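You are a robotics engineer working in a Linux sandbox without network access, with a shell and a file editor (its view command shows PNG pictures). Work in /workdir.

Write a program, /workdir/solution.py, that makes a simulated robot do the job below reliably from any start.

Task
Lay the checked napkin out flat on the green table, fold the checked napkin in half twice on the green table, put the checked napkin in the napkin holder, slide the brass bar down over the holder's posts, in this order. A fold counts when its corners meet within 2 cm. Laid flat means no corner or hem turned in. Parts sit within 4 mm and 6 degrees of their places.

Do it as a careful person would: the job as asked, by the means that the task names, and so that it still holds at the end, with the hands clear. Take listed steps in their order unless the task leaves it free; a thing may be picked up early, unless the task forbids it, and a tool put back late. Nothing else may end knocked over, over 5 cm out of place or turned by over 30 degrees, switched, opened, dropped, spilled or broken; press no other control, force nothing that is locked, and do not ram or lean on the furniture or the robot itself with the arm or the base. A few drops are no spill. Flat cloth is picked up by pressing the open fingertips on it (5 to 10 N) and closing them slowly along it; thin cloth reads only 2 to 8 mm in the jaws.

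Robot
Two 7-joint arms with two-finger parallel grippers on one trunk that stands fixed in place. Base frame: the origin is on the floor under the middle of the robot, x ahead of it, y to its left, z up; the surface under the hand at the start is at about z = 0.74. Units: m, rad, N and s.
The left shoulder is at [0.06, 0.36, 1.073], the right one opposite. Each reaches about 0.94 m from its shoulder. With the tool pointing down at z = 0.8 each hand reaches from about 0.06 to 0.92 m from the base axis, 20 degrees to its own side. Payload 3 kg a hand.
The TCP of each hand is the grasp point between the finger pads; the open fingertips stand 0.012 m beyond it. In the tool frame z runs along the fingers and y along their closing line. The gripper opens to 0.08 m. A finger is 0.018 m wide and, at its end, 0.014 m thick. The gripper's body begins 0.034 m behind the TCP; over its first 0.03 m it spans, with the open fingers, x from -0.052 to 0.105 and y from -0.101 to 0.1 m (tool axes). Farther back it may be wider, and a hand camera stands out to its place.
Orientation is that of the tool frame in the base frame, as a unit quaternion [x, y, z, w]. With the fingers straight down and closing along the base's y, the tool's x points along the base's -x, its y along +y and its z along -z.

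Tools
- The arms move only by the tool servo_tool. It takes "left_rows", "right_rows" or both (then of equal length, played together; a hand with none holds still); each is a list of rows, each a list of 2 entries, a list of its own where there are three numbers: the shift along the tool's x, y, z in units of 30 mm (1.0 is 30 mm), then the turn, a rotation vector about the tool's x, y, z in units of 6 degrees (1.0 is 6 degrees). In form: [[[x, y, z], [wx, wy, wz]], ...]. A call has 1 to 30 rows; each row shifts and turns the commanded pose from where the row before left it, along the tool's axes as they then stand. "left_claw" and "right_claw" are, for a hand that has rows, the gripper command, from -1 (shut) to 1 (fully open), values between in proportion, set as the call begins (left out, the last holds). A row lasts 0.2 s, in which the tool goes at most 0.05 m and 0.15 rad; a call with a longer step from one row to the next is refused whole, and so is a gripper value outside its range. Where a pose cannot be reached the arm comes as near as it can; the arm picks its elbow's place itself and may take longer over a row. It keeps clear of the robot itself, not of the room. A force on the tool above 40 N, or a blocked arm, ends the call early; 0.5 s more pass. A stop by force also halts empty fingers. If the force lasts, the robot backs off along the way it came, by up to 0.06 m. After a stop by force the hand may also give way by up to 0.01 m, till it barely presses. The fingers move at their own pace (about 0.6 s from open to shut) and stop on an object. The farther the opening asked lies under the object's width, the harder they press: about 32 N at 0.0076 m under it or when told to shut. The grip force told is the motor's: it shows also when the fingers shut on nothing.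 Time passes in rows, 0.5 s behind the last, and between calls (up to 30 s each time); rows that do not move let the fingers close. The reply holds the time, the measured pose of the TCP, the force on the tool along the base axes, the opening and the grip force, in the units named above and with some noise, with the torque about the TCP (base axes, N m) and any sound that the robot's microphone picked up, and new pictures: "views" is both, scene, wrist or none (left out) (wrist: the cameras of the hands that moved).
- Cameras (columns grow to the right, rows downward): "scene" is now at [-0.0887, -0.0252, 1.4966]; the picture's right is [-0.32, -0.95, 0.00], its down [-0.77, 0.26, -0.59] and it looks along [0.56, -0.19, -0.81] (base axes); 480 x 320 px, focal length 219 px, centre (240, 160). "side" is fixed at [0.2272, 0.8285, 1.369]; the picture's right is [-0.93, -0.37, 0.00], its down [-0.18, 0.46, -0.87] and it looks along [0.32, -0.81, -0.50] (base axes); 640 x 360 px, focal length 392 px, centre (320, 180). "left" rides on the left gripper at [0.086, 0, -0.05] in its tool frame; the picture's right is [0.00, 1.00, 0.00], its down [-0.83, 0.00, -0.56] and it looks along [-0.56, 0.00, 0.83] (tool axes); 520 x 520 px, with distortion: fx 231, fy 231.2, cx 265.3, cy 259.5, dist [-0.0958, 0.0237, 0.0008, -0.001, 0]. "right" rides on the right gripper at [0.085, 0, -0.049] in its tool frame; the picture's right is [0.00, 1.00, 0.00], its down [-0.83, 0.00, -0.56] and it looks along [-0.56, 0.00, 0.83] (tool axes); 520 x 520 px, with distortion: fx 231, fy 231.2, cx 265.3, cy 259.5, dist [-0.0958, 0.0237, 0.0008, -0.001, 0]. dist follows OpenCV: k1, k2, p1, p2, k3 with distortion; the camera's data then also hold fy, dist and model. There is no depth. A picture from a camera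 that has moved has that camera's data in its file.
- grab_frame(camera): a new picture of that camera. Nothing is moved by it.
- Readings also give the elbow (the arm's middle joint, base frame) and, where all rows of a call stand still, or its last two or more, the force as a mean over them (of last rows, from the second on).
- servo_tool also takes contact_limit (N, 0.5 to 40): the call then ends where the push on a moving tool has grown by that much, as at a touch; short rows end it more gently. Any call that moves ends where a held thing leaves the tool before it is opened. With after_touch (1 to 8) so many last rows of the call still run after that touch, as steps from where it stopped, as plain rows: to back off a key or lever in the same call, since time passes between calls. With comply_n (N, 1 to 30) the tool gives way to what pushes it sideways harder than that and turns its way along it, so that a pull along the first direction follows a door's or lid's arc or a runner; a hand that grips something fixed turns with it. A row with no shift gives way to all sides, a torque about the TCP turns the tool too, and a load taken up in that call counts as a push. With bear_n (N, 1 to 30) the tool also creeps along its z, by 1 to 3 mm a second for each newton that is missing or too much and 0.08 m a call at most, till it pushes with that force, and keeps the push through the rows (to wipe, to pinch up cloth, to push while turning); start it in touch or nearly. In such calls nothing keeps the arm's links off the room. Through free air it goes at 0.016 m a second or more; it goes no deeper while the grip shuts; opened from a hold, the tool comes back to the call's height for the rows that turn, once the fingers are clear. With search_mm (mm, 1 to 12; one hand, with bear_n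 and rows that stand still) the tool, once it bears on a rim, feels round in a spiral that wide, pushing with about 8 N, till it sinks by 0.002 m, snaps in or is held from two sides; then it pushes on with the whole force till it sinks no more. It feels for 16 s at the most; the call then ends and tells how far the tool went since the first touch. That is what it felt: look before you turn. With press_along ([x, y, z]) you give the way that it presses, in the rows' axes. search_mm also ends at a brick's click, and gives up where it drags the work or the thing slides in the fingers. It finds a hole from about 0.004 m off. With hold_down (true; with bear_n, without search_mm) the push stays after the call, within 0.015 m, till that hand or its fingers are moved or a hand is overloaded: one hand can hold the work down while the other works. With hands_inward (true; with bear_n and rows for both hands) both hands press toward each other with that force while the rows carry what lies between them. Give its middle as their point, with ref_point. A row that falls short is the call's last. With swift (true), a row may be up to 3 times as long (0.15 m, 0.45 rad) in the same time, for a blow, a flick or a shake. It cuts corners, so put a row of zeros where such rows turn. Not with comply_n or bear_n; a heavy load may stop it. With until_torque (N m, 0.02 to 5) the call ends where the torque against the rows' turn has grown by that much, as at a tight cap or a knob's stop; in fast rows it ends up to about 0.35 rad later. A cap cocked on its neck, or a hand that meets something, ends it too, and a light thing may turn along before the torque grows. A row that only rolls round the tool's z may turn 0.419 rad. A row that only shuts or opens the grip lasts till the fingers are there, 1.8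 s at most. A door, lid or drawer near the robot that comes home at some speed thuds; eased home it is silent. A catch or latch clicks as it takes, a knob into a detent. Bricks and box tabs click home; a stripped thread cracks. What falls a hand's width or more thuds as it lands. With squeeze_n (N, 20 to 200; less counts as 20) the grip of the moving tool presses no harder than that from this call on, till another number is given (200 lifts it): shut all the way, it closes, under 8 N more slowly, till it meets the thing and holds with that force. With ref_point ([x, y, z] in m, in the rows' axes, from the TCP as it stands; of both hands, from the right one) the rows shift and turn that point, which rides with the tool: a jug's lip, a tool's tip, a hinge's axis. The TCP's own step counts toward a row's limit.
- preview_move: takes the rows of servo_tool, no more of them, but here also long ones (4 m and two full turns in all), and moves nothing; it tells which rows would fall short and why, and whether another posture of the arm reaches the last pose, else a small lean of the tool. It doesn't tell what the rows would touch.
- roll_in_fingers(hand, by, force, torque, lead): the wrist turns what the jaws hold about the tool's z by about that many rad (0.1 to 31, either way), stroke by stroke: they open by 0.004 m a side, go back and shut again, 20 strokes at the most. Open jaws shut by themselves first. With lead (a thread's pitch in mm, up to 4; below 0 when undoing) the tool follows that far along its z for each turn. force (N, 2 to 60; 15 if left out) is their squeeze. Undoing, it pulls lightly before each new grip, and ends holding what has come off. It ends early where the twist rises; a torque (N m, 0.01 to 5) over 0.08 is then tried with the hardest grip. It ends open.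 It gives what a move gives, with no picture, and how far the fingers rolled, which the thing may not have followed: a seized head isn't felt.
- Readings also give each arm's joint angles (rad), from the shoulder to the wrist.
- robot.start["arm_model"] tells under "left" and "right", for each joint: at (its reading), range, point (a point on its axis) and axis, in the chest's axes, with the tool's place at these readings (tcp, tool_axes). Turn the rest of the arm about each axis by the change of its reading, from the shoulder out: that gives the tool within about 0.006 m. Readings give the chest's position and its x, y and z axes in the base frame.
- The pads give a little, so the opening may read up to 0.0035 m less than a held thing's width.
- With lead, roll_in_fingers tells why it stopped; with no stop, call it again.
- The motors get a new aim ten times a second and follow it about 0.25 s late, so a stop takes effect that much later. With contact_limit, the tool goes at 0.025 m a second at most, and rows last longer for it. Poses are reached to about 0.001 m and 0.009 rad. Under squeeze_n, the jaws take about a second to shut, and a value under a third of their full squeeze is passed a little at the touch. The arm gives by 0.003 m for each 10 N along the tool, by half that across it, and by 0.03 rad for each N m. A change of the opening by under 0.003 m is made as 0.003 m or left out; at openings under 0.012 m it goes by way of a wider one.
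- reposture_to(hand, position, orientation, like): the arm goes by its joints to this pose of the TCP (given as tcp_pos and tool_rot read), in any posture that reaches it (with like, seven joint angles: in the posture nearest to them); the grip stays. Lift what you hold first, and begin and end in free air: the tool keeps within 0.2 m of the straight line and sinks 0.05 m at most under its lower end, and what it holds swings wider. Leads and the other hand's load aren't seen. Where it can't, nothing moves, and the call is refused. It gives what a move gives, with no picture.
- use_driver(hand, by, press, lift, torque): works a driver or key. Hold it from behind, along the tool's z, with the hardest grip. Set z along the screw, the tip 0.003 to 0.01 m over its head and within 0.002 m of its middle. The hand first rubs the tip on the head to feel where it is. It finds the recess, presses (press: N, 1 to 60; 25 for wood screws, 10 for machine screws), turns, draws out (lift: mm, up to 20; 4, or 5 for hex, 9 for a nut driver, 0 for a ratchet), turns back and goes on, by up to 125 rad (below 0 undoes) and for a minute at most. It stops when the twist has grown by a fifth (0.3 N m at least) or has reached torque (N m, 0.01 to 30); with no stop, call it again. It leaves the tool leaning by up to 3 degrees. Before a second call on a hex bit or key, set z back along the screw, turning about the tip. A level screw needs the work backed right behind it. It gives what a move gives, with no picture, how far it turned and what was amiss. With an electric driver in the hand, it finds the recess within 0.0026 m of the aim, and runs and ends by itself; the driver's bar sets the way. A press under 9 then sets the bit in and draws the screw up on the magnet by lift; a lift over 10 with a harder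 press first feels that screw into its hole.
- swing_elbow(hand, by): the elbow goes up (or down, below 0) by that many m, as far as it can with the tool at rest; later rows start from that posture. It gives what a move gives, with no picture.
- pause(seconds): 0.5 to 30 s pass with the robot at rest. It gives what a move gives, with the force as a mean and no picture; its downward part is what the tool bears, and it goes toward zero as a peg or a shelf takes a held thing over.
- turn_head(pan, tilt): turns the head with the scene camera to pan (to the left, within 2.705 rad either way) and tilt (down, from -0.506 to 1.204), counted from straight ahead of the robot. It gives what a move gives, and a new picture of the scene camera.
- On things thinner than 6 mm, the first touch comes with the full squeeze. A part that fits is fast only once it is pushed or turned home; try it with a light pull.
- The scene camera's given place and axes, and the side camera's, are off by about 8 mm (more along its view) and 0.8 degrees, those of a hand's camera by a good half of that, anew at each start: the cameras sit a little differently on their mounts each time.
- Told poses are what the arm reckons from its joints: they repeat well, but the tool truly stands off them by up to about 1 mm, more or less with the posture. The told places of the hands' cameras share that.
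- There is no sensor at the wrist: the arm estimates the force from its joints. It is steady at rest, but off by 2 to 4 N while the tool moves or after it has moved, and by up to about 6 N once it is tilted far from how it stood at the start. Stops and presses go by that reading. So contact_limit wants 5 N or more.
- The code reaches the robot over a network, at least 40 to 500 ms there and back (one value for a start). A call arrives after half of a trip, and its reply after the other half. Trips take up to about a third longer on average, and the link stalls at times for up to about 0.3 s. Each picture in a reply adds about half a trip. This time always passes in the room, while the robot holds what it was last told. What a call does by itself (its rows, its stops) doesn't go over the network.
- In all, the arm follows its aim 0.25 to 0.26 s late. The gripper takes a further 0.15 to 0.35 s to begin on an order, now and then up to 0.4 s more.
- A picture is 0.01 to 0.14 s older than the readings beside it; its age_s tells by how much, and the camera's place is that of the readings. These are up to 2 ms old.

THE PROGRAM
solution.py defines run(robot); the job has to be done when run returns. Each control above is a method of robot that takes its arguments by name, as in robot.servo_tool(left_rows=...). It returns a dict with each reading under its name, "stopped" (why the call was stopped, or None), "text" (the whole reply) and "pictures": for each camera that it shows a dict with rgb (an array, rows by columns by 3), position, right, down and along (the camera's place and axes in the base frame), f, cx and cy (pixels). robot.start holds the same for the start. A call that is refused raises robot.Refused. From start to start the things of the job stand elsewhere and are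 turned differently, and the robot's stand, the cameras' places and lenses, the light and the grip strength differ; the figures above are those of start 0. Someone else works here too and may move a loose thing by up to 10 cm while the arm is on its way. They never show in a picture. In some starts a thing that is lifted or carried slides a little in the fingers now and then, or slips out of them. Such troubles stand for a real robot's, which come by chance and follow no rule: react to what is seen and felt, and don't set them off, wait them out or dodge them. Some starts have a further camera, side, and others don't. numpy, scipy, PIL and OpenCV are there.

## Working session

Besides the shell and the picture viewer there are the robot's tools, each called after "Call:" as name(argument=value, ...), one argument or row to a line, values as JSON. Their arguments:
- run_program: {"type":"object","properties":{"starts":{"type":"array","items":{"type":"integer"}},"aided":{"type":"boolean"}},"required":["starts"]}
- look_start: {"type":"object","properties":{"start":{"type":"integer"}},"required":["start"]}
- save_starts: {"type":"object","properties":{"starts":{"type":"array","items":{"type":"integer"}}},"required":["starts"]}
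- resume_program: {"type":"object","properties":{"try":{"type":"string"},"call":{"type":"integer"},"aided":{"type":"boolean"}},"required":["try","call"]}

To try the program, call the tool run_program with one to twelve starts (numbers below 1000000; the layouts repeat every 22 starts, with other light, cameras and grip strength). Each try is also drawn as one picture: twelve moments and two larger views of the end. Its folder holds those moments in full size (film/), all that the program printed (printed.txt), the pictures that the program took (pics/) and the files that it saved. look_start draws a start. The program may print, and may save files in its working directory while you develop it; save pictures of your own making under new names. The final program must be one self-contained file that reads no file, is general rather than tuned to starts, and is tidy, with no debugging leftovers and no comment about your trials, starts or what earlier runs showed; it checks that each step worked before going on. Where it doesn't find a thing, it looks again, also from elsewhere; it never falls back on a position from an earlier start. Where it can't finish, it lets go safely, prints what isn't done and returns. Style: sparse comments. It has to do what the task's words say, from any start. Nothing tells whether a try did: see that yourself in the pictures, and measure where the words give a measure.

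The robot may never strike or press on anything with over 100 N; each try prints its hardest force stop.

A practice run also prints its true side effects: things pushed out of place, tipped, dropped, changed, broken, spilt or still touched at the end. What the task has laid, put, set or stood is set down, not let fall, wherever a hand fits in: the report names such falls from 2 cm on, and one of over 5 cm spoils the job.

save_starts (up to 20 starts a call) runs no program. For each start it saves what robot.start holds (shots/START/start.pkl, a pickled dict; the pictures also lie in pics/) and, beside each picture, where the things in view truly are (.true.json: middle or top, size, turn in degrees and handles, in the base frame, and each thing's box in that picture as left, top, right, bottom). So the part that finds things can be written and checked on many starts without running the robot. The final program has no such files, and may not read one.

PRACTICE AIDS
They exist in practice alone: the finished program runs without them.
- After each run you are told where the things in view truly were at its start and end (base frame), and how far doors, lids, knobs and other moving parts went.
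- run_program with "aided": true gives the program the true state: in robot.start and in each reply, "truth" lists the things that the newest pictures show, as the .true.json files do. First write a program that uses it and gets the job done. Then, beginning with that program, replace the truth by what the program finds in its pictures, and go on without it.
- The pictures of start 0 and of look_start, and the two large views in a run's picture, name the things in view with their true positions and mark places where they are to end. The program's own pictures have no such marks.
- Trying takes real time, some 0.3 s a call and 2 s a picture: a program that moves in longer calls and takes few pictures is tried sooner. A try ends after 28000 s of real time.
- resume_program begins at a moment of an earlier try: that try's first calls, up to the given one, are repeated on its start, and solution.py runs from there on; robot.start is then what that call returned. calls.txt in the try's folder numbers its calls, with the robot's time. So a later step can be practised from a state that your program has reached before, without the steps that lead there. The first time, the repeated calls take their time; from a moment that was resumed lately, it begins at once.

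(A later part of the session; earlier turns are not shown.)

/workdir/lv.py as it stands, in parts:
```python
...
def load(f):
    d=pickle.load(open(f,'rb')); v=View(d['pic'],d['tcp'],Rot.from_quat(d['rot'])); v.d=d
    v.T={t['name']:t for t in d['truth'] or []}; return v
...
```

```bash
cd /workdir; for f in e16 e18 e19 e20; do echo "#### $f"; cat src/$f.py; done
```

```text
#### e16
def track(j):
    j.angle=30.; u,w=towards(30),towards(-60)
    c=j.holder+[.118,-.15]+.025*w
    j.near=c+u*(.305-.024*w[0]-c[0])/u[0]
    s=np.arange(.2,.6,.01); r=np.linalg.norm(j.near+.024*w+np.outer(s,u)-SHOULDER['left'],axis=1)
    j.span=min(s[r<.835].max(),.44); log('track',j.near,j.span)
def lay(j,sh,body,flip=1,inset=.04):
    b=j.bot; u,w,across=towards(j.angle),towards(j.angle-90),j.angle-90
    log('=== LAY',body,flip)
    c=j.corners(sh); a,e=(c[0],c[1]) if body>0 else (c[3],c[2])
    along=unit(e-a); inward=towards(heading(along)+90)*body
    grips=j.double_grip(sh,[a+.024*along+inset*inward,e-.024*along+inset*inward])
    if not j.reachable(grips): log('no grips',grips,a,e); return False
    if not j.pinch(grips): return False
    j.raise_taut(.3,.32); body*=flip
    T=j.span
    way=((0,.3),(.025,.265),(.22,.075),(.3,.04),(T-.03,.025),(T,.008))
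    stations=[(j.near+.024*w+(T-s if body>0 else s)*u,z,across) for s,z in way]
    log('ok',j.carry(stations[:1],step=.035)); st(b,'hang')
    log('ok',j.carry(stations[1:],step=.025)); st(b,'laid')
    j.let_go(HANDS,away=-body*u)
    j.last_seen=j.near+SIDE/2*w+(.15 if body>0 else T-.15)*u
    return True
def drag(j,sh,body,d):
    c=j.corners(sh); a,e=(c[3],c[2]) if body>0 else (c[0],c[1])
    out=towards(heading(e-a)+90)*body; xy=sh.inside((a+e)/2+.03*out,-out,.016)
    g=j.grip('right',xy,either_way('right',xy,heading(e-a)))
    j.stroke({'right':g},{'right':d*out}); j.last_seen=sh.centre+.8*d*out
def see(j,tag):
    sh=j.survey(); j.is_flat(sh); draw(sh,[],tag); gaps(j.bot); return sh
def gaps(b,tag='',look=False):
    if look: b.view('right')
    n=thing(b,'checked napkin'); k=np.array(n['own_corners']); u=np.c_[[towards(30),towards(-60),[0,0]],UP]
    log('   GAPS',tag,{(i,m):(u@(k[i]-k[m])*1000).round().tolist() for i in range(4) for m in range(i) if norm(k[i]-k[m])<.1},'top',n['top_z'])
def profile(j,xy,yaw,tag):
    rot=tool(yaw,22*towards(yaw+180))
    j.go('right',xyz(xy,.80)-xyz(.06*towards(yaw),0),rot,right_claw=1); v=j.bot.view('right')
    cv2.imwrite('p%d_%s.png'%(SNAP[0],tag),v.rgb[:330,:,::-1]); SNAP[0]+=1


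def pair(j,ends,lean):
    chord=heading(ends[1]-ends[0]); g={}
    for h,xy,yaw,s in zip(HANDS,ends,(chord,chord+180),(1,-1)):
        l=max(lean,(reach_lean(h,xyz(xy,.752)) or 0) if s>0 else 0)
        if not j.clear_of_holder(xyz(xy,.752),tool(yaw,s*l*towards(chord))): log('HOLDER',h,xy,l)
        g[h]=(xy,tool(yaw,s*l*towards(chord)))
    return g
def release(j,fwd,opening=.02):
    b=j.bot; fwd=xyz(fwd,0); snap(b,HANDS,'down')
    b.still(HANDS,1,**claws(HANDS,opening))
    b.move({h:[(b.pos(h)+.035*fwd+.003*UP,None),(b.pos(h)+.04*fwd+.05*UP,None)] for h in HANDS},step=.02); snap(b,HANDS,'free'); j.part()
def fold(j,grips,press,opening):
    b=j.bot; u,w,across=towards(j.angle),towards(j.angle-90),j.angle-90
    log('=== FOLD',j.reachable(grips))
    if not j.pinch(grips,opening,press): return False
    top=j.near+.04*w+.40*u
    chord=heading(b.pos('right')-b.pos('left'))
    j.carry([(grips['left'][0],.17,chord),(top,.17,across)],step=.03); st(b,'hang'); snap(b,HANDS,'hang'); gaps(b)
    j.carry([(top-s*u,z,across) for s,z in ((.025,.135),(.11,.05),(.16,.022),(.2,.01))],step=.02); st(b,'laid')
    release(j,-u)
    j.last_seen=top-.14*u+.4*(grips['right'][0]-grips['left'][0])
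    return True
def turn_strip(j,sh):
    b=j.bot; u,w=towards(j.angle),towards(j.angle-90)
    c=j.corners(sh); along=unit(c[1]-c[0]); inward=towards(heading(along)+90)
    xy=sh.inside((c[0]+c[1])/2-.03*inward,inward,.012)
    yaw=heading(inward); rot=tool(yaw+(180 if 0 else 0))
    goal=j.near+.27*u+(.012+.02)*w; spin=wrap(j.angle-90-yaw)
    rot=tool(yaw+180 if abs(wrap(yaw+spin/2+180-40))<abs(wrap(yaw+spin/2-40)) else yaw)
    j.park_left(.3)
    j.touch({'right':(xy,rot)},.08,10); st(b,'press'); snap(b,['right'],'press')
    z=b.pos('right')[2]
    b.move({'right':(xyz(goal,z),tool(yaw_lean(rot)[0]+spin))},step=.01,turn=5,bear_n=10); st(b,'turned'); snap(b,['right'],'turned')
    b.move({'right':(b.pos('right')+.05*UP,None)},step=.025)
    j.last_seen=goal+.08*w
def stow(j,sh):
    b=j.bot; c=j.corners(sh); along=unit(c[1]-c[0]); inward=towards(heading(along)+90)
    ends=[sh.inside(p-.03*inward,inward,0)+.016*inward for p in (c[0]+.014*along,c[1]-.018*along)]
    grips=pair(j,ends,17); log('=== STOW',j.reachable(grips),ends)
    if not j.pinch(grips,.05,12,anchor=inward): return
    half=norm(ends[1]-ends[0])/2
    at=lambda x,z:(j.holder+[x,half],z+.016,-90)
    j.carry([(ends[0],.27,heading(along)),at(.06,.254)],step=.03); st(b,'over'); snap(b,HANDS,'over'); gaps(b)
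    j.carry([at(.085,.16),at(.07,.13),at(-.01,.06),at(-.06,.038)],step=.02); st(b,'laid')
    b.still(HANDS,1,**claws(HANDS,.025)); snap(b,HANDS,'open')
    b.move({h:(b.pos(h)+.07*UP,None) for h in HANDS},step=.02); j.part(); j.park_left(.4)
    v=j.look(j.holder,.3,yaw=0); corners(b); gaps(b); draw(Outline(v,j.holder,.76),[],'in')
def folds(j,sh):
    SNAP[1]=True
    c=j.corners(sh); l,r=(c[0]+c[3])/2,(c[1]+c[2])/2; along=unit(r-l)
    k=np.array(thing(j.bot,'checked napkin')['own_corners'])[:,:2]; log('mid',l,r,(k+np.roll(k,1,0))/2)
    if not fold(j,j.double_grip(None,[l+.02*along,r-.02*along],slack=(0,)),8,.06): return
    sh=see(j,'fold1'); turn_strip(j,sh); sh=see(j,'turned')
    c=j.corners(sh); l,r=(c[0]+c[3])/2,(c[1]+c[2])/2; along=unit(r-l)
    ends=[sh.inside(l-.03*along,along,.012),sh.inside(r+.03*along,-along,.018)]
    if not fold(j,pair(j,ends,17),17,.06): return
    sh=see(j,'fold2'); stow(j,sh)
#### e18
def bear(j,press):
    b=j.bot
    for _ in range(8):
        lack={h:f-b.force(h)[2] for h,f in press.items()}
        if all(abs(f)<1+.15*press[h] for h,f in lack.items()): break
        b.move({h:(b.pos(h)-np.clip(.00022*f,-.003,.003)*UP,None) for h,f in lack.items()},step=.001)
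def slow_pinch(j,grips,opening,press,anchor=None):
    b=j.bot
    if not j.touch(grips,opening,min(press.values())): return False
    bear(j,press); st(b,'bear'); snap(b,grips,'bear')
    for o in list(np.arange(opening-.01,.011,-.01))+[0]:
        if anchor is None: b.still(grips,1,**claws(grips,o))
        else: b.move({h:[(b.pos(h)+xyz(s*anchor,0),None) for s in (.0015,.003,.005,.005)] for h in grips},**claws(grips,o))
        st(b,' o%.3f'%o)
        if o: bear(j,press)
    st(b,'shut'); gaps(b,'shut',1); snap(b,grips,'shut')
    b.move({h:(b.pos(h)+.03*UP,None) for h in grips},step=.01,**claws(grips,0)); st(b,'shut lift')
    return True
def shove(j,sh,goal,axis):
    b=j.bot; H=['right']
    box=sh.box(); al=max(box[1]-box[0],box[2]-box[1],key=norm); xy=box.mean(0)
    by=wrap(axis-heading(al)-30,180)+30; by*=1.06
    yaw=either_way('right',xy,heading(al)+by/2)-by/2
    j.touch({'right':(xy,tool(yaw))},.08,10); st(b,'press')
    b.move({'right':(xyz(goal,b.pos('right')[2]),tool(yaw+by))},step=.008,turn=4,bear_n=10); st(b,'turned')
    b.move({'right':(b.pos('right')+.05*UP,None)},step=.025); j.last_seen=goal
def lay_fold(j,left,off):
    b=j.bot; u,w,across=towards(j.angle),towards(j.angle-90),j.angle-90
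    top=j.near+off*w+.42*u
    chord=heading(b.pos('right')-b.pos('left'))
    def way(stations):
        tips=[b.pos(h)+b.rot(h).apply(.012*UP) for h in HANDS]; d=(tips[1]-tips[0])[:2]; ways={h:[] for h in HANDS}
        for xy,z,c in stations:
            for h,p in zip(HANDS,(xy,xy+norm(d)*towards(c))):
                rot=Rot.from_euler('z',c-heading(d),degrees=True)*b.rot(h); ways[h].append((tip_at(p,.74+z,rot),rot))
        return ways
    j.way=way
    log('ok',b.move(way([(left,.19,chord),(top,.19,across)]),step=.03)); st(b,'hang'); b.call('pause',seconds=1); slip(b,'hang'); snap(b,HANDS,'hang')
    log('ok',b.move(way([(top-s*u,z,across) for s,z in ((.03,.155),(.09,.11),(.17,.06),(.22,.035),(.25,.022),(.27,.014))]),step=.02)); slip(b,'laid'); snap(b,HANDS,'down')
    b.still(HANDS,3,**claws(HANDS,.04))
    b.move({h:(b.pos(h)+.05*UP,None) for h in HANDS},step=.02); j.part()
    j.last_seen=top-.2*u+.07*w
def fold2(j,sh):
    c=j.corners(sh); l,r=(c[0]+c[3])/2,(c[1]+c[2])/2; along=unit(r-l)
    ends=[sh.inside(l-.03*along,along,0)+.022*along,sh.inside(r+.03*along,-along,0)-.012*along]
    g=pair(j,ends,17); log('=== FOLD2',j.reachable(g),ends,norm(ends[1]-ends[0]))
    slow_pinch(j,g,.07,dict(left=18,right=12)); lay_fold(j,ends[0],.045)
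def place_strip(j,sh):
    y=j.holder[1]-.27; p=np.array([.06+np.sqrt(.8**2-(y-.36)**2),y])
    shove(j,sh,p+.06*towards(-60),30)
def slip(b,tag):
    b.view('right'); k=np.array(thing(b,'checked napkin')['own_corners']); u=np.c_[[towards(30),towards(-60),[0,0]],UP]
    log('   SLIP',tag,*[(u@(k[i]-k[m])*1000).round() for i,m in((0,1),(3,2),(1,2))],*['| F%.0f g%.4f %.0f'%(b.force(h)[2],b.gap(h),b.s[h+'_grip_force']) for h in HANDS])
def fold2(j,sh,inl=.022,inr=.012,opening=.07,press=dict(left=18,right=12),order=(HANDS,),taut=0,step=.01):
    b=j.bot; SNAP[1]=False
    c=j.corners(sh); l,r=(c[0]+c[3])/2,(c[1]+c[2])/2; along=unit(r-l)
    ends=[sh.inside(l-.03*along,along,0)+inl*along,sh.inside(r+.03*along,-along,0)-inr*along]
    g=pair(j,ends,17); log('=== FOLD2',j.reachable(g),ends,norm(ends[1]-ends[0]))
    j.touch(g,opening,3)
    for hs in order:
        p={h:press[h] for h in hs}; bear(j,p); slip(b,'bear')
        for o in list(np.arange(opening-step,.009,-step))+[0]:
            b.still(hs,1,**claws(hs,o)); slip(b,'o%.3f'%o)
            if o: bear(j,p)
        b.still(hs,3,**claws(hs,0)); slip(b,'again')
        bear(j,{h:3 for h in hs}); b.still(hs,3,**claws(hs,0)); slip(b,'eased')
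    b.move({h:(b.pos(h)+.03*UP,None) for h in HANDS},step=.01); slip(b,'lift')
    if taut: b.move({'right':(b.pos('right')+xyz(taut*along,0),None)}); slip(b,'taut')
    SNAP[1]=True; lay_fold(j,ends[0],.045)
def fold2(j,sh,inl=.022,inr=.012,opening=.08,press=dict(left=14,right=10),until=.04,rise=.004,step=.01,lay=True):
    b=j.bot; SNAP[1]=False
    c=j.corners(sh); l,r=(c[0]+c[3])/2,(c[1]+c[2])/2; along=unit(r-l)
    ends=[sh.inside(l-.03*along,along,0)+inl*along,sh.inside(r+.03*along,-along,0)-inr*along]
    g=pair(j,ends,17); log('=== FOLD2',j.reachable(g),ends,norm(ends[1]-ends[0]))
    j.touch(g,opening,5); bear(j,press); slip(b,'bear')
    for o in np.arange(opening-step,until-.001,-step):
        b.still(HANDS,1,**claws(HANDS,o)); slip(b,'o%.3f'%o)
    SNAP[1]=True; snap(b,['left'],'gathered')
    b.move({h:(b.pos(h)+(rise+.0003*press[h])*UP,None) for h in HANDS},step=.003); slip(b,'eased'); snap(b,['left'],'eased')
    for o in (.02,.01,0):
        b.still(HANDS,1,**claws(HANDS,o)); slip(b,'o%.3f'%o)
    snap(b,['left'],'shut')
    b.move({h:(b.pos(h)+.03*UP,None) for h in HANDS},step=.01); slip(b,'lift')
    lay_fold(j,ends[0],.045)
def fold2(j,sh,inl=.022,inr=.012,press=dict(left=14,right=10),plan=()):
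    b=j.bot; SNAP[1]=False
    c=j.corners(sh); l,r=(c[0]+c[3])/2,(c[1]+c[2])/2; along=unit(r-l)
    ends=[sh.inside(l-.03*along,along,0)+inl*along,sh.inside(r+.03*along,-along,0)-inr*along]
    g=pair(j,ends,17); log('=== FOLD2',j.reachable(g),ends,norm(ends[1]-ends[0]))
    j.touch(g,.08,5); bear(j,press); slip(b,'bear'); SNAP[1]=True
    for o in plan:
        if o=='s': snap(b,['left'],'%.3f'%b.gap('left')); continue
        if o=='b': bear(j,press); continue
        if isinstance(o,tuple): b.move({h:(b.pos(h)+o[0]*UP,None) for h in HANDS},step=.003); slip(b,'rise'); continue
        b.still(HANDS,1,**claws(HANDS,o))
        if o<.045: slip(b,'o%.3f'%o)
    b.move({h:(b.pos(h)+.03*UP,None) for h in HANDS},step=.01); slip(b,'lift'); snap(b,['left'],'lift')
    lay_fold(j,ends[0],.045)
def rigid(j,stations):
    b=j.bot
    tips=[b.pos(h)+b.rot(h).apply(.012*UP) for h in HANDS]; d=(tips[1]-tips[0])[:2]; ways={h:[] for h in HANDS}
    for xy,z,c in stations:
        for h,s in zip(HANDS,(-.5,.5)):
            rot=Rot.from_euler('z',c-heading(d),degrees=True)*b.rot(h); ways[h].append((tip_at(xy+s*norm(d)*towards(c),.74+z,rot),rot))
    return ways
def all4(b,tag,a=30):
    b.view('right'); n=thing(b,'checked napkin'); k=np.array(n['own_corners']); u=np.c_[[towards(a),towards(a-90),[0,0]],UP]
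    log('   ALL4',tag,*[(u@(k[i]-k[1])*1000).round() for i in (0,2,3)],'max %.0f'%(1000*max(norm((p-q)[:2]) for p in k for q in k)),'top',n['top_z'],*['| F%.0f g%.4f %.0f'%(b.force(h)[2],b.gap(h),b.s[h+'_grip_force']) for h in HANDS])
def stow(j,sh,over=.034,out=.004,press=dict(left=12,right=10)):
    b=j.bot; c=j.corners(sh); along=unit(c[1]-c[0]); inward=towards(heading(along)+90); opening=over+out
    ends=[sh.inside(p-.03*inward,inward,0)+(opening/2-out)*inward for p in (c[0]+.02*along,c[1]-.014*along)]
    g=pair(j,ends,17); log('=== STOW',j.reachable(g),ends,norm(ends[1]-ends[0]))
    j.touch(g,opening,5); bear(j,press); all4(b,'bear'); snap(b,HANDS,'bear')
    last=opening
    for o in np.r_[np.arange(opening-.008,.011,-.008),0]:
        d=(last-max(o,.004))/2; last=o
        b.move({h:[(b.pos(h)-xyz(s*d*inward,0),None) for s in (.3,.7,1,1)] for h in HANDS},**claws(HANDS,o)); all4(b,'%.3f'%o)
        if .011<o<.025: snap(b,['left'],'%.3f'%o)
    snap(b,HANDS,'shut')
    m=(ends[0]+ends[1])/2
    b.move(rigid(j,[(m+.02*inward,.03,heading(along)),(m+.12*inward,.17,heading(along)),(m+.12*inward,.27,heading(along)),(j.holder+[.1,0],.27,-90)]),step=.025); all4(b,'over',0); snap(b,HANDS,'over')
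    at=lambda x,z:(j.holder+[x,0],z+.016,-90)
    b.move(rigid(j,[at(.1,.165),at(.085,.145),at(.04,.11),at(-.03,.055),at(-.055,.03),at(-.072,.016)]),step=.02); all4(b,'laid',0); snap(b,HANDS,'down')
    b.still(HANDS,2,**claws(HANDS,.025))
    b.move({h:(b.pos(h)+.08*UP,None) for h in HANDS},step=.02); j.part(); j.park_left(.4)
    v=j.look(j.holder,.3,yaw=0); corners(b); all4(b,'end',0); draw(Outline(v,j.holder,.76),[],'in')
def stow(j,sh,stub=.014,opening=.06,press=dict(left=16,right=12)):
    b=j.bot; c=j.corners(sh); along=unit(c[1]-c[0]); inward=towards(heading(along)+90)
    ends=[sh.inside(p-.03*inward,inward,0)+(opening/2+stub)*inward for p in (c[0]+.022*along,c[1]-.014*along)]
    g=pair(j,ends,17); log('=== STOW',j.reachable(g),ends,norm(ends[1]-ends[0]))
    j.touch(g,opening,5); bear(j,press); all4(b,'bear'); snap(b,HANDS,'bear')
    for o in (.05,.04,.03,.024,.018,.013,0):
        b.still(HANDS,1,**claws(HANDS,o))
        if o in(.03,.018,0): all4(b,'%.3f'%o); snap(b,['left'],'%.3f'%o)
    m=(ends[0]+ends[1])/2
    b.move(rigid(j,[(m+.01*inward,.03,heading(along)),(m+.06*inward,.11,heading(along)),(m+.06*inward,.2,heading(along)),(j.holder+[.07,0],.2,-90)]),step=.025); all4(b,'over',0); snap(b,HANDS,'over')
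    at=lambda x,z:(j.holder+[x,0],z+.016,-90)
    b.move(rigid(j,[at(.07,.105),at(.05,.08),at(-.02,.045),at(-.052,.025)]),step=.015); all4(b,'laid',0); snap(b,HANDS,'laid')
    b.move(rigid(j,[at(-.04,.012),at(-.036,.007)]),step=.005); bear(j,dict(left=7,right=7)); all4(b,'down',0); snap(b,HANDS,'down')
    for o in (.015,.03,.045,.06,.068): b.still(HANDS,1,**claws(HANDS,o))
    all4(b,'open',0); snap(b,HANDS,'open')
    b.move({h:(b.pos(h)+.08*UP,None) for h in HANDS},step=.02); j.part(); j.park_left(.4)
    v=j.look(j.holder,.3,yaw=0); corners(b); all4(b,'end',0); draw(Outline(v,j.holder,.76,(.4,.4)),[],'in')
#### e19
import os
def variant():
    q=open('/workdir/queue.txt').read().strip().split('\n')
    for i,l in enumerate(q):
        try: os.close(os.open('/workdir/locks/%d'%i,os.O_CREAT|os.O_EXCL))
        except FileExistsError: continue
        log('=== VARIANT',l); return l
    return q[-1]
def plough(j,sh,over=.034,out=.004,press=dict(left=12,right=10),inl=.02,inr=.014):
    b=j.bot; c=j.corners(sh); along=unit(c[1]-c[0]); inward=towards(heading(along)+90); opening=over+out
    ends=[sh.inside(p-.03*inward,inward,0)+(opening/2-out)*inward for p in (c[0]+inl*along,c[1]-inr*along)]
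    g=pair(j,ends,17); log('=== STOW',j.reachable(g),ends,norm(ends[1]-ends[0])); a=heading(inward)
    j.touch(g,opening,5); bear(j,press); all4(b,'bear',a)
    last=opening
    for o in np.r_[np.arange(opening-.008,.011,-.008),0]:
        d=(last-max(o,.004))/2; last=o
        b.move({h:[(b.pos(h)-xyz(s*d*inward,0)*-1,None) for s in (.3,.7,1,1)] for h in HANDS},**claws(HANDS,o))
        if .011<o<.02 or .027<o<.036: snap(b,['left'],'%.3f'%o)
    all4(b,'shut',a); snap(b,HANDS,'shut')
    return sum(b.pos(h)+b.rot(h).apply(.012*UP) for h in HANDS)[:2]/2,inward,heading(along)
def finish(j,opening=.03):
    b=j.bot; all4(b,'laid',0); snap(b,['left'],'down')
    b.still(HANDS,2,**claws(HANDS,opening))
    b.move({h:(b.pos(h)+.08*UP,None) for h in HANDS},step=.02); j.part(); j.park_left(.4)
    v=j.look(j.holder,.3,yaw=0); corners(b); all4(b,'end',0); draw(Outline(v,j.holder,.76,(.4,.4)),[],'in')
def hang(j,m,inward,chord,end=-.072):
    b=j.bot
    b.move(rigid(j,[(m+.02*inward,.03,chord),(m+.10*inward,.15,chord),(m+.1*inward,.25,chord),(j.holder+[.1,0],.25,-90)]),step=.025); all4(b,'over',0); snap(b,['left'],'over')
    at=lambda x,z:(j.holder+[x,0],z+.016,-90)
    b.move(rigid(j,[at(.1,.165),at(.085,.145),at(.04,.11),at(-.03,.055),at(-.055,.03),at(end,.016)]),step=.02); finish(j)
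def to_far(j,sh):
    b=j.bot; c=j.corners(sh); xy=c.mean(0); a=heading(c[3]+c[2]-c[0]-c[1]); j.park_left(.4)
    goal=j.holder+[.26,0]
    j.touch({'right':(xy,tool(a))},.08,10); z=b.pos('right')[2]
    b.move({'right':[(xyz([goal[0],max(xy[1],goal[1]-.28)],z),tool(0)),(xyz(goal,z),tool(0))]},step=.008,turn=4,bear_n=10); st(b,'turned')
    b.move({'right':(b.pos('right')+.05*UP,None)},step=.025); j.angle=0
    sh=Outline(j.look(j.overhead(goal,.7),.3),goal,.742,(.4,.4)); draw(sh,[],'far'); all4(b,'far',0); return sh
def ramp(j,m,inward,chord,end=-.072,z=.06):
    b=j.bot; at=lambda x,z:(j.holder+[x,0],z,-90)
    b.move(rigid(j,[(m-.005*inward,.02,chord),at(.13,z),at(0,z)]),step=.015); all4(b,'ramp',0); snap(b,['left'],'ramp')
    b.move(rigid(j,[at(-.04,z),at(end,.032)]),step=.015); finish(j)
def run(robot):
    j=setup(robot); b=j.bot; track(j); SNAP[1]=False
    sh=see(j,'pre'); SNAP[1]=True
    exec(variant(),globals(),dict(j=j,b=b,sh=sh))
#### e20
import pickle
def shoot(j,hand,xy,height,yaw,tilt=0):
    b=j.bot; rot=tool(yaw,(tilt-16)*towards(yaw))
    ok=j.go(hand,xyz(xy,.74+height)-rot.apply([.086,0,-.05]),rot,**claws([hand],.08))
    pic=b.call('grab_frame',camera=hand)['pictures'][hand]
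    pickle.dump(dict(pic=pic,tcp=b.pos(hand),rot=b.rot(hand).as_quat(),truth=b.s.get('truth'),hand=hand,ok=ok),open('v%02d.pkl'%NPIC[0],'wb')); NPIC[0]+=1; st(b,'shot %s'%ok)
def run(robot):
    j=Job(robot); b=j.bot; b.view('scene'); j.find_layout(); h=j.holder
    bar=thing(b,'brass bar'); log(bar); log([t for t in b.s['truth'] if 'holder' in t['name']])
    j.park_left(.4)
    c=h+[-.05,0]
    shoot(j,'right',c,.3,180); shoot(j,'right',c+[0,-.1],.36,90,10); shoot(j,'right',c,.3,0)
    p=np.array(bar['centre']); a=wrap(bar.get('turn',bar.get('yaw',-90))-90,180)+90
    shoot(j,'right',p[:2],.24,a)
    rot=tool(a); H=['right']
    j.go('right',xyz(p,.84),rot,**claws(H,.05)); st(b,'over'); snap(b,H,'over'); log(thing(b,'brass bar'))
    b.move({'right':(xyz(p,.7645),rot)},step=.02); st(b,'down')
    b.still(H,1,**claws(H,0)); st(b,'shut'); snap(b,H,'shut')
    b.move({'right':[(xyz(p,.87),rot),(xyz(h,.87),tool(90)),(xyz(h,.838),tool(90))]},step=.03); st(b,'above'); snap(b,H,'above'); log(thing(b,'brass bar'))
    shoot(j,'left',h+[.17,.1],.25,-150,45)
    k=int(abs(b.s['left_joint angles'][0])*1e4+abs(p[1])*1e3)%4; off=[(0,0),(.002,0),(0,.003),(.003,.003)][k]; log('offset',off)
    b.move({'right':(xyz(h+off,.836),None)})
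    b.move({'right':(xyz(h+off,.77),None)},step=.005,contact_limit=8); st(b,'touch'); log(b.force('right'),b.s['right_torque'])
    if b.pos('right')[2]>.81:
        b.still(H,3,bear_n=8,search_mm=6); st(b,'search')
        b.move({'right':(xyz(b.pos('right'),.77),None)},step=.005,contact_limit=8); st(b,'touch2')
    b.still(H,1,**claws(H,.05)); b.move({'right':(b.pos('right')+.08*UP,None)}); j.park_left(.4)
    shoot(j,'right',h,.3,0); log(thing(b,'brass bar'))
```

```bash
cd /workdir; cat last.sh lastn.sh seq.py mo.py q.sh; echo; ls runs | sed 's/_start.*//' | sort | uniq -c; ls runs/044_start2 runs/041_start2 | head -80; cat t3.py lv.py; diff src_021/job.py src/job.py | head -50; ls src_011 src_016 src_021
```

```text
# last.sh cols size [grep]
d=$(ls -d /workdir/runs/* | tail -1); cd $d; echo $d; grep -E "${3:-GAPS|!!|===|HOLDER|PREVIEW|REPOST}" log.txt | cut -c1-230; grep -A12 Traceback printed.txt | tail -8
python3 /workdir/mo.py /workdir/v/a.png $1 $2 $(ls -tr [dsph][0-9]*.png | tail -${4:-24})
# lastn.sh runs cols size grep
fs=""
for d in $(ls -d /workdir/runs/* | tail -$1); do cd $d; echo $d; grep -E "${4:-ALL4|!!|===|HOLDER|PREVIEW|REPOST}" log.txt | cut -c1-200; grep -A12 Traceback printed.txt | tail -8
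fs="$fs $(ls -tr $d/[dsph][0-9]*.png | grep -v _pre | tail -$2)"; n=$(ls $d/[dsph][0-9]*.png | grep -v _pre | wc -l); while [ $n -lt $2 ]; do fs="$fs /workdir/v/blank.png"; n=$((n+1)); done; done
python3 /workdir/mo.py /workdir/v/a.png $2 $3 $fs
import sys,glob,re,os
for d in sorted(glob.glob('/workdir/runs/'+sys.argv[1]+'*'),key=lambda d:int(d.split('start')[-1])):
    L=open(d+'/log.txt').read(); op=re.findall(r'K call (\d+) real (\d+) .*\]\] ([\d.]+) top',L)
    acts=[re.sub(r'[-\d.]+$','',os.path.basename(f)[4:-4]) for f in sorted(glob.glob(d+'/d[0-9]*.png'))]
    print(d.split('/')[-1][9:].ljust(3),' '.join('%s>%s'%(o[2][1:] if float(o[2])<1 else '1.',a[:5]) for o,a in zip(op,acts+['']*9)),'|real',op[-1][1],'prev',L.count('PREVIEW'),'!!',len(re.findall('!!(?!.*by as much)',L)),'TB' if 'Traceback' in open(d+'/printed.txt').read() else '')
import sys,cv2,numpy as np
# mo.py out cols size files...
out,cols,size=sys.argv[1],int(sys.argv[2]),int(sys.argv[3])
ims=[]
for f in sys.argv[4:]:
    im=cv2.imread(f)
    s=size/max(im.shape[:2]); im=cv2.resize(im,None,fx=s,fy=s,interpolation=cv2.INTER_AREA if s<1 else cv2.INTER_CUBIC)
    cv2.putText(im,f.split('/')[-1][:-4],(4,16),0,0.5,(0,255,255),1)
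    ims.append(im)
H=max(i.shape[0] for i in ims);W=max(i.shape[1] for i in ims)
ims=[cv2.copyMakeBorder(i,0,H-i.shape[0],0,W-i.shape[1],cv2.BORDER_CONSTANT) for i in ims]
while len(ims)%cols: ims.append(ims[0]*0)
cv2.imwrite(out,np.vstack([np.hstack(ims[r:r+cols]) for r in range(0,len(ims),cols)]))
# q.sh 'variant' ...
rm -rf /workdir/locks; mkdir /workdir/locks; printf '%s\n' "$@" > /workdir/queue.txt

      1 003
      4 004
      6 005
      4 006
      6 007
      6 008
      1 009
     12 010
     10 011
      1 012
      1 013
      1 014
      1 015
     12 016
      1 017
      1 018
      1 019
     12 020
     12 021
      1 022
      1 023
      1 024
      1 025
      1 026
      1 027
      1 028
      1 029
      1 030
      1 031
      1 032
      1 033
      1 034
      1 035
      1 036
      1 037
      1 038
      1 039
      1 040
      1 041
      1 042
      1 043
     12 044
runs/041_start2:
calls.txt
d00_pre.png
d01_in.png
film
film.png
log.txt
pics
printed.txt
s000_0l_0.035.png
s001_0l_0.019.png
s002_0l_shut.png
s003_0r_shut.png
s004_0l_over.png
s005_0l_down.png
solution.py

runs/044_start2:
calls.txt
film
film.png
log.txt
pics
printed.txt
s000_3r_over.png
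s001_3r_shut.png
s002_3r_above.png
solution.py
v00.pkl
v01.pkl
v02.pkl
v03.pkl
v04.pkl
v05.pkl
exec(open('/workdir/lv.py').read())
for s in range(12):
    vs=[load(f'runs/044_start{s}/v0{i}.pkl') for i in range(4)]; T=vs[2].T; AG.clear()
    m=find_mount(vs[:3]); print(s,'mount',m[:3]*1000,np.degrees(m[3:])*10,'H',*[err(HOLDER.find(v.adjust(m),RIM),T['napkin holder']) for v in vs[:3]],'B',*[err(BAR.find(v.adjust(m),BAR_TOP),T['brass bar']) for v in vs[3:]],min(AG),min(a[5:] for a in AG))
import pickle,glob
exec(open('/workdir/src/base.py').read()); exec(open('/workdir/src/vis.py').read())
def load(f):
    d=pickle.load(open(f,'rb')); v=View(d['pic'],d['tcp'],Rot.from_quat(d['rot'])); v.d=d
    v.T={t['name']:t for t in d['truth'] or []}; return v
exec(open('/workdir/src/parts.py').read())
np.set_printoptions(precision=1,suppress=True,linewidth=200)
def err(pose,t):
    if pose is None: return None
    return np.r_[(pose[0]-t['centre'])[:2]*1000,(pose[0][2]-.774)*1000,wrap(pose[1]-t['yaw'],180)]
AG=[]
def log(*a): AG.append(a[0][8:])
src_011:
base.py
bench.py
e1.py
e2.py
e3.py
e4.py
e5.py
e6.py
e7.py
e8.py
e9.py
hands.py
job.py
shape.py
vis.py
xlib.py

src_016:
base.py
bench.py
e1.py
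e10.py
e11.py
e2.py
e3.py
e4.py
e5.py
e6.py
e7.py
e8.py
e9.py
hands.py
job.py
shape.py
vis.py
xlib.py

src_021:
base.py
bench.py
e1.py
e10.py
e11.py
e2.py
e3.py
e4.py
e5.py
e6.py
e7.py
e8.py
e9.py
hands.py
job.py
shape.py
vis.py
xlib.py
```

```bash
cd /workdir; python3 seq.py 020; echo; python3 seq.py 021; echo; python3 seq.py 016; grep -n "def trail" -A28 runs/020_start2/solution.py; tail -30 runs/020_start2/solution.py
```

```text
0   .22>trail .32>trail .42>far .6>near .75>far .82>neat .88>stret .9>neat .85>stret .92>far .8>neat .81>end |real 966 prev 0 !! 0 
1   .25>trail .3>trail .36>trail .44>trail .37>trail .41>trail .43>trail .33>trail .36>far .47>trail .41>trail .32>end |real 956 prev 0 !! 0 
2   .26>trail .38>near .54>far .54>fetch .54>far .77>neat .81>stret .98>neat .74>near .64>far .78>neat .78>end |real 918 prev 2 !! 0 
3   .29>trail .37>near .38>far .57>near .85>near .67>far .77>neat .66>fetch .63>far .74>neat .86>stret .86>end |real 978 prev 0 !! 0 
5   .27>trail .39>trail .38>trail .43>fetch .51>near .65>far .68>near .67>near .64>near .56>near .48>trail .53>end |real 971 prev 0 !! 7 
7   .29>trail .33>near .55>far .71>near .75>far .75>neat .78>stret .7>far .8>neat .76>far .78>neat .6>end |real 976 prev 0 !! 0 
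9   .21>trail .3>trail .25>trail .39>trail .34>trail .36>trail .56>trail .53>trail .53>trail .42>far .47>trail .46>end |real 982 prev 0 !! 0 
11  .27>trail .29>trail .39>near .46>far .46>trail .34>far .34>far .34>trail .37>far .51>trail .41>trail .41>end |real 763 prev 6 !! 0 
14  .29>trail .31>trail .43>near .39>far .31>trail .34>near .39>far .66>near .7>far .75>neat .63>near .67>end |real 1104 prev 0 !! 0 
16  .22>trail .34>trail .51>far .56>fetch .66>neat .89>stret .89>neat .77>far .7>neat .77>near .77>far .73>end |real 981 prev 2 !! 7 
18  .27>trail .36>near .47>fetch .49>far .71>neat .78>stret .78>neat .81>stret .79>neat .74>stret .74>far .79>end |real 813 prev 2 !! 1 
20  .23>trail .52>trail .38>fetch .44>near .67>far .79>neat .79>stret .98>near .84>near .77>near .65>far .74>end |real 965 prev 0 !! 0 

0   .22>trail .22>trail .23>trail .28>trail .42>near .39>trail .35>far .3>trail .28>far .28>near .46>fetch .45>trail .35>trail .39>far .46>trail .23>end |real 1484 prev 0 !! 2 
1   .25>trail .38>near .45>far .3>trail .32>near .31>far .44>fetch .58>near .38>trail .32>far .34>trail .34>far .27>trail .29>trail .28>far .22>end |real 1415 prev 0 !! 3 
2   .26>trail .29>trail .41>far .39>fetch .41>far .42>trail .32>far .33>near .55>far .67>fetch .67>near .67>far .62>neat .67>tugr .84>tugl .9>end .46>fold .23>fold .25>in |real 1609 prev 0 !! 0 
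3   .29>trail .34>near .39>trail .22>trail .27>trail .31>far .45>fetch .44>near .36>trail .34>fetch .34>far .28>near .42>far .42>trail .33>far .27>end |real 1456 prev 0 !! 2 
5   .27>trail .34>trail .41>far .33>trail .28>far .35>near .51>far .59>near .84>far .67>neat .55>far .78>neat .74>tugl .8>tugr .83>tugl .83>end |real 1355 prev 11 !! 4 
7   .29>trail .33>near .53>fetch .53>far .49>far .51>trail .37>far .39>fetch .52>near .72>near .62>near .53>far .73>near .81>far .56>trail .34>end |real 1190 prev 0 !! 0 
9   .21>trail .32>trail .29>near .38>far .24>trail .24>trail .31>near .41>far .5>near .68>far .57>far .51>trail .26>far .28>trail .34>fetch .35>end |real 1376 prev 0 !! 1 
11  .27>trail .29>trail .32>trail .34>near .34>trail .37>trail .32>far .46>trail .32>trail .46>far .47>far .42>trail .47>near .53>trail .33>near .35>end |real 1400 prev 2 !! 1 
14  .29>trail .3>trail .29>far .37>near .59>far .28>trail .25>trail .36>trail .33>far .27>far .28>far .26>trail .32>near .46>fetch .44>far .58>end |real 1519 prev 0 !! 1 
16  .22>trail .29>far .29>trail .33>trail .34>near .37>fetch .42>near .34>fetch .36>trail .28>far .35>trail .47>near .55>far .56>far .49>near .83>end |real 1477 prev 0 !! 1 
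18  .27>trail .29>near .51>far .64>near .74>far .6>neat .6>tugr .72>tugl .72>tugl .78>tugr .79>neat .72>tugl .85>tugr .91>near .89>near .69>end |real 1120 prev 24 !! 3 
20  .23>trail .39>far .38>fetch .48>near .73>fetch .67>far .58>neat .53>far .78>neat .69>tugl .86>tugr .96>end .5>fold .23>fold .22>in |real 1295 prev 0 !! 1 

0   .22>trail .32>trail .43>fetch .45>sprea .45>trail .3>sprea .44>sprea .44>trail .36>trail .4>sprea .43>end |real 581 prev 0 !! 5 
1   .25>trail .31>fetch .44>sprea .77>neat .58>trail .44>sprea .49>sprea .52>sprea .57>trail .44>sprea .46>end |real 742 prev 0 !! 11 
2   .26>trail .36>trail .37>sprea .39>sprea .39>trail .6>fetch .55>sprea .66>sprea .61>sprea .73>neat .74>end |real 700 prev 0 !! 2 
3   .29>trail .38>sprea .45>sprea .52>sprea .44>sprea .31>trail .33>sprea .54>sprea .61>sprea .61>sprea .57>end |real 839 prev 0 !! 2 
5   .27>trail .34>trail .43>trail .41>trail .4>trail .5>sprea .44>sprea .34>sprea .56>sprea .4>trail .39>end |real 714 prev 0 !! 0 
7   .29>trail .61>sprea .68>sprea .65>sprea .67>trail .44>sprea .72>neat .73>neat .57>sprea .73>neat .78>end |real 731 prev 0 !! 3 
9   .21>trail .28>trail .28>trail .26>trail .46>trail .25>trail .3>trail .31>trail .43>fetch .42>sprea .6>end |real 745 prev 0 !! 0 
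11  .27>trail .3>trail .4>trail .43>sprea .55>sprea .76>neat .55>trail .37>sprea .52>sprea .44>sprea .71>end |real 762 prev 0 !! 1 
14  .29>trail .3>trail .53>sprea .53>trail .51>sprea .5>sprea .52>fetch .52>fetch .53>trail .3>sprea .39>end |real 639 prev 0 !! 9 
16  .22>trail .37>trail .57>sprea .63>sprea .6>sprea .6>trail .43>sprea .41>sprea .33>sprea .46>sprea .63>end |real 757 prev 0 !! 1 
18  .27>trail .44>sprea .42>sprea .42>trail .4>sprea .31>trail .3>sprea .31>trail .34>sprea .34>trail .28>end |real 707 prev 0 !! 8 
20  .23>trail .38>sprea .38>trail .31>sprea .39>sprea .58>sprea .55>trail .31>sprea .47>sprea .67>neat .66>end |real 762 prev 0 !! 2 
627:    def trail(self, shape, tips):
628-        """Lifts the napkin by one tip and lays it down with its lowest corner trailing toward the left hand."""
629-        bot = self.bot
630-        options = []
631-        for tip in tips:
632-            grip = self.single_grip(shape, tip["at"] + 0.045 * tip["inward"], heading(tip["inward"]))
633-            if grip:
634-                cramped = max(0.45 - norm(grip[0] - SHOULDER["right"]), 0)
635-                options.append((tip["score"] + 3 * norm(tip["at"] - shape.centre) - 0.5 * self.doubt(grip[0]) - 3 * cramped, grip, tip))
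636-        _, grip, tip = max(options, key=lambda option: option[0])
637-        draw(shape, tips, 'trail', [grip[0]])
638-        way = towards(-65)
639-        tail = self.holder + [-0.08, -0.225]
640-        if not self.pinch({"right": grip}):
641-            return
642-        rot = tool(25)
643-        bot.move({"right": [(bot.pos("right") + 0.2 * UP, None), (xyz(tail - 0.12 * way, self.table_z + 0.47), rot)]})
644-        bot.move({"right": [(xyz(tail + s * way, self.table_z + z), rot)
645-                            for s, z in ((0.01, 0.37), (0.26, 0.09), (0.35, 0.03), (0.39, 0.017))]}, step=0.035); st(bot, 'trail')
646-        self.released, self.trailing = [(bot.pos("right")[:2], tip["score"])], None
647-        self.let_go(["right"], away=way)
648-        self.last_seen = tail + 0.2 * way
649-
650-    def pairs(self, shape, tips):
651-        """Ways to hold the napkin in two hands, the most promising first."""
652-        found = []
653-        for a, b, odds in shape.hems(tips):
654-            along = unit(b["at"] - a["at"])
655-            inward = towards(heading(along) + 90)

    def stow(self, shape):
        """Takes the folded napkin by its last fold, which faces the robot, and lays it into the holder."""
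        bot = self.bot
        self.park_left(0.4)
        box = shape.box()
        middles = (box + np.roll(box, 1, 0)) / 2
        fold = middles[middles[:, 0].argmin()]
        way = unit(box.mean(0) - fold)
        xy, rot = self.grip("right", fold + 0.022 * way, heading(way) + 90)
        if not self.pinch({"right": (xy, rot)}, press=12, anchor=way):
            return False
        snap(bot, ['right'], 'held')
        rot = tool(90)
        floor = self.table_z + 0.016 + 0.012
        bot.move({"right": [(xyz(xy, self.table_z + 0.29), None), (xyz(self.holder + [0.09, 0], self.table_z + 0.29), rot)]}, step=0.03); st(bot, 'hang'); scene(bot); snap(bot, ['right'], 'over')
        bot.move({"right": [(xyz(self.holder + [s, 0], floor + z), rot) for s, z in ((0.1, 0.15), (0.06, 0.105), (-0.02, 0.03), (-0.055, 0.01))]}, step=0.02); st(bot, 'laid')
        self.let_go(["right"], opening=0.025)
        return True
def run(robot):
    j=Job(robot); j.find_layout(); j.park_left()
    j.calibrate(j.overhead(j.last_seen,.58))
    sh=j.flatten(11); SNAP[1]=True
    if sh and j.fold_once(sh):
        sh=j.survey(); draw(sh,sh.tips(),'fold1')
        if j.fold_again(sh):
            sh=j.survey(); draw(sh,sh.tips(),'fold2')
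            if j.stow(sh):
                v=j.look(j.holder,.3,yaw=0); corners(j.bot)
                draw(Outline(v,j.holder,.76),[],'in')
```

View /workdir/start0/pics/000_scene.png

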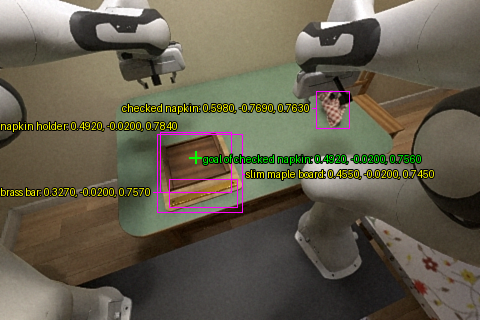

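View /workdir/runs/041_start2/film.png

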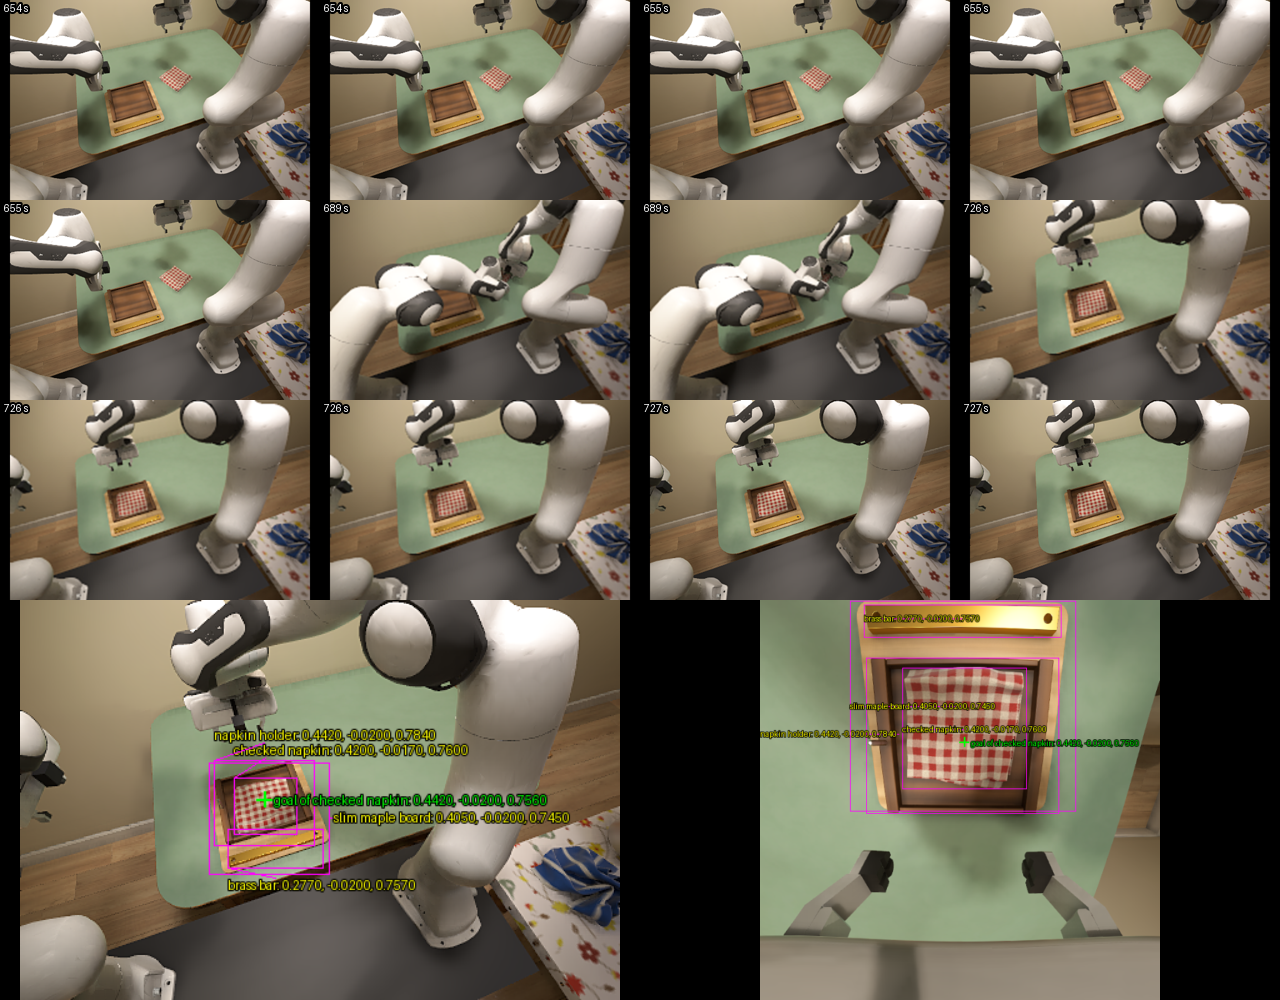

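```bash
cd /workdir; python3 mo.py v/a.png 12 160 $(for s in 1 9 11 5 14; do ls runs/020_start$s/d[0-9]*.png; done); cat runs/0[12]*/log.txt | grep '!!' | sed 's/^ *!! [0-9]* //; s/[0-9.]\+/N/g' | cut -c1-200 | sort | uniq -c | sort -rn | head -20; python3 - <<'E'
import pickle,glob,numpy as np
np.set_printoptions(precision=2,suppress=True)
for s in range(22):
    d=pickle.load(open(f'/workdir/shots/{s}/start.pkl','rb')); print(s,np.array(d['left_tcp_pos']),np.array(d['right_tcp_pos']),end=' | ' if s%2==0 else '\n')
E
```

```text
    210 servo_tool N stopped in row N (right hand): the force on the tool changed by as much as was asked; the commanded pose now lies on the row's line, as far along as the tool got
     46 servo_tool N stopped in row N (right hand): the force on the tool passed its limit at N N (the readings are from after the stop); the commanded pose is now the measured one
     45 servo_tool N left hand out of reach, approached as far as the arm can: row N (row N: the arm would meet the other arm; short by N m and N rad)
      7 servo_tool N right hand out of reach, approached as far as the arm can: row N (row N: the arm is stretched; short by N m and N rad)
      7 servo_tool N right hand out of reach, approached as far as the arm can: row N (row N: joint N at its end (N is at the shoulder); short by N m and N rad)
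      5 servo_tool N stopped in row N (left hand): the force on the tool passed its limit at N N (the readings are from after the stop); the commanded pose is now the measured one
      3 servo_tool N stopped in row N (left hand): the force on the tool passed its limit at N N (the readings are from after the stop) (hand on the robot's body); the commanded pose is now the measured one
      2 servo_tool N stopped in row N (right hand): the held thing left the tool; the commanded pose is now the measured one
      2 servo_tool N stopped in row N (left hand): the held thing left the tool; the commanded pose is now the measured one
      2 servo_tool N stopped in row N (left hand): the arm was blocked (arm near the other arm); the commanded pose is now the measured one
      2 servo_tool N right hand out of reach, approached as far as the arm can: row N (row N: the arm would meet the other arm; short by N m and N rad)
      2 reposture_to N hardest press of base, trunk or arm so far: N N
      1 servo_tool N the left wrist leant on something, up to N N / hardest press of base, trunk or arm so far: N N / stopped in row N (right hand): the arm was blocked (hand on the other arm); the commanded 
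      1 servo_tool N stopped in row N (right hand): the force on the tool changed by as much as was asked (hand on the other arm); the commanded pose now lies on the row's line, as far along as the tool got
      1 servo_tool N right hand out of reach, approached as far as the arm can: row N (row N: the arm would meet the robot's body; short by N m and N rad)
      1 servo_tool N right hand out of reach, approached as far as the arm can: row N (row N: joint N, N at its end (N is at the shoulder); short by N m and N rad)
      1 servo_tool N left hand out of reach, approached as far as the arm can: row N (row N: the arm would meet the other arm; short by N m and N rad) / the left wrist leant on something, up to N N / hardest 
      1 servo_tool N left hand out of reach, approached as far as the arm can: row N (row N: the arm would meet the other arm; short by N m and N rad) / stopped in row N (left hand): the arm was blocked (arm 
      1 servo_tool N left hand out of reach, approached as far as the arm can: row N (row N: the arm would meet the other arm; short by N m and N rad) / hardest press of base, trunk or arm so far: N N
      1 servo_tool N hardest press of base, trunk or arm so far: N N
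0 [0.64 0.02 1.05] [ 0.36 -0.45  1.04] | 1 [ 0.48 -0.09  1.03] [ 0.4  -0.51  1.08]
2 [ 0.59 -0.01  1.06] [ 0.43 -0.48  1.06] | 3 [ 0.48 -0.02  1.01] [ 0.37 -0.42  1.03]
4 [ 0.41 -0.04  1.06] [ 0.3  -0.45  1.1 ] | 5 [ 0.48 -0.07  1.03] [ 0.35 -0.41  1.05]
6 [0.62 0.02 1.02] [ 0.4  -0.48  1.04] | 7 [0.52 0.   1.08] [ 0.38 -0.46  1.05]
8 [ 0.54 -0.04  1.08] [ 0.42 -0.43  1.08] | 9 [ 0.48 -0.06  0.99] [ 0.37 -0.39  1.06]
10 [0.7  0.04 1.  ] [ 0.39 -0.49  1.06] | 11 [ 0.58 -0.01  1.07] [ 0.39 -0.55  1.01]
12 [ 0.48 -0.06  0.99] [ 0.39 -0.4   1.07] | 13 [ 0.48 -0.05  1.03] [ 0.33 -0.39  1.09]
14 [0.68 0.   1.  ] [ 0.44 -0.51  0.99] | 15 [0.55 0.04 1.05] [ 0.49 -0.47  1.07]
16 [ 0.58 -0.1   1.1 ] [ 0.39 -0.55  1.05] | 17 [ 0.48 -0.03  0.99] [ 0.49 -0.47  1.02]
18 [ 0.41 -0.05  1.06] [ 0.39 -0.48  1.05] | 19 [ 0.48 -0.04  1.01] [ 0.43 -0.42  1.08]
20 [ 0.56 -0.03  1.03] [ 0.39 -0.35  1.04] | 21 [ 0.48 -0.06  1.03] [ 0.44 -0.51  1.06]
```

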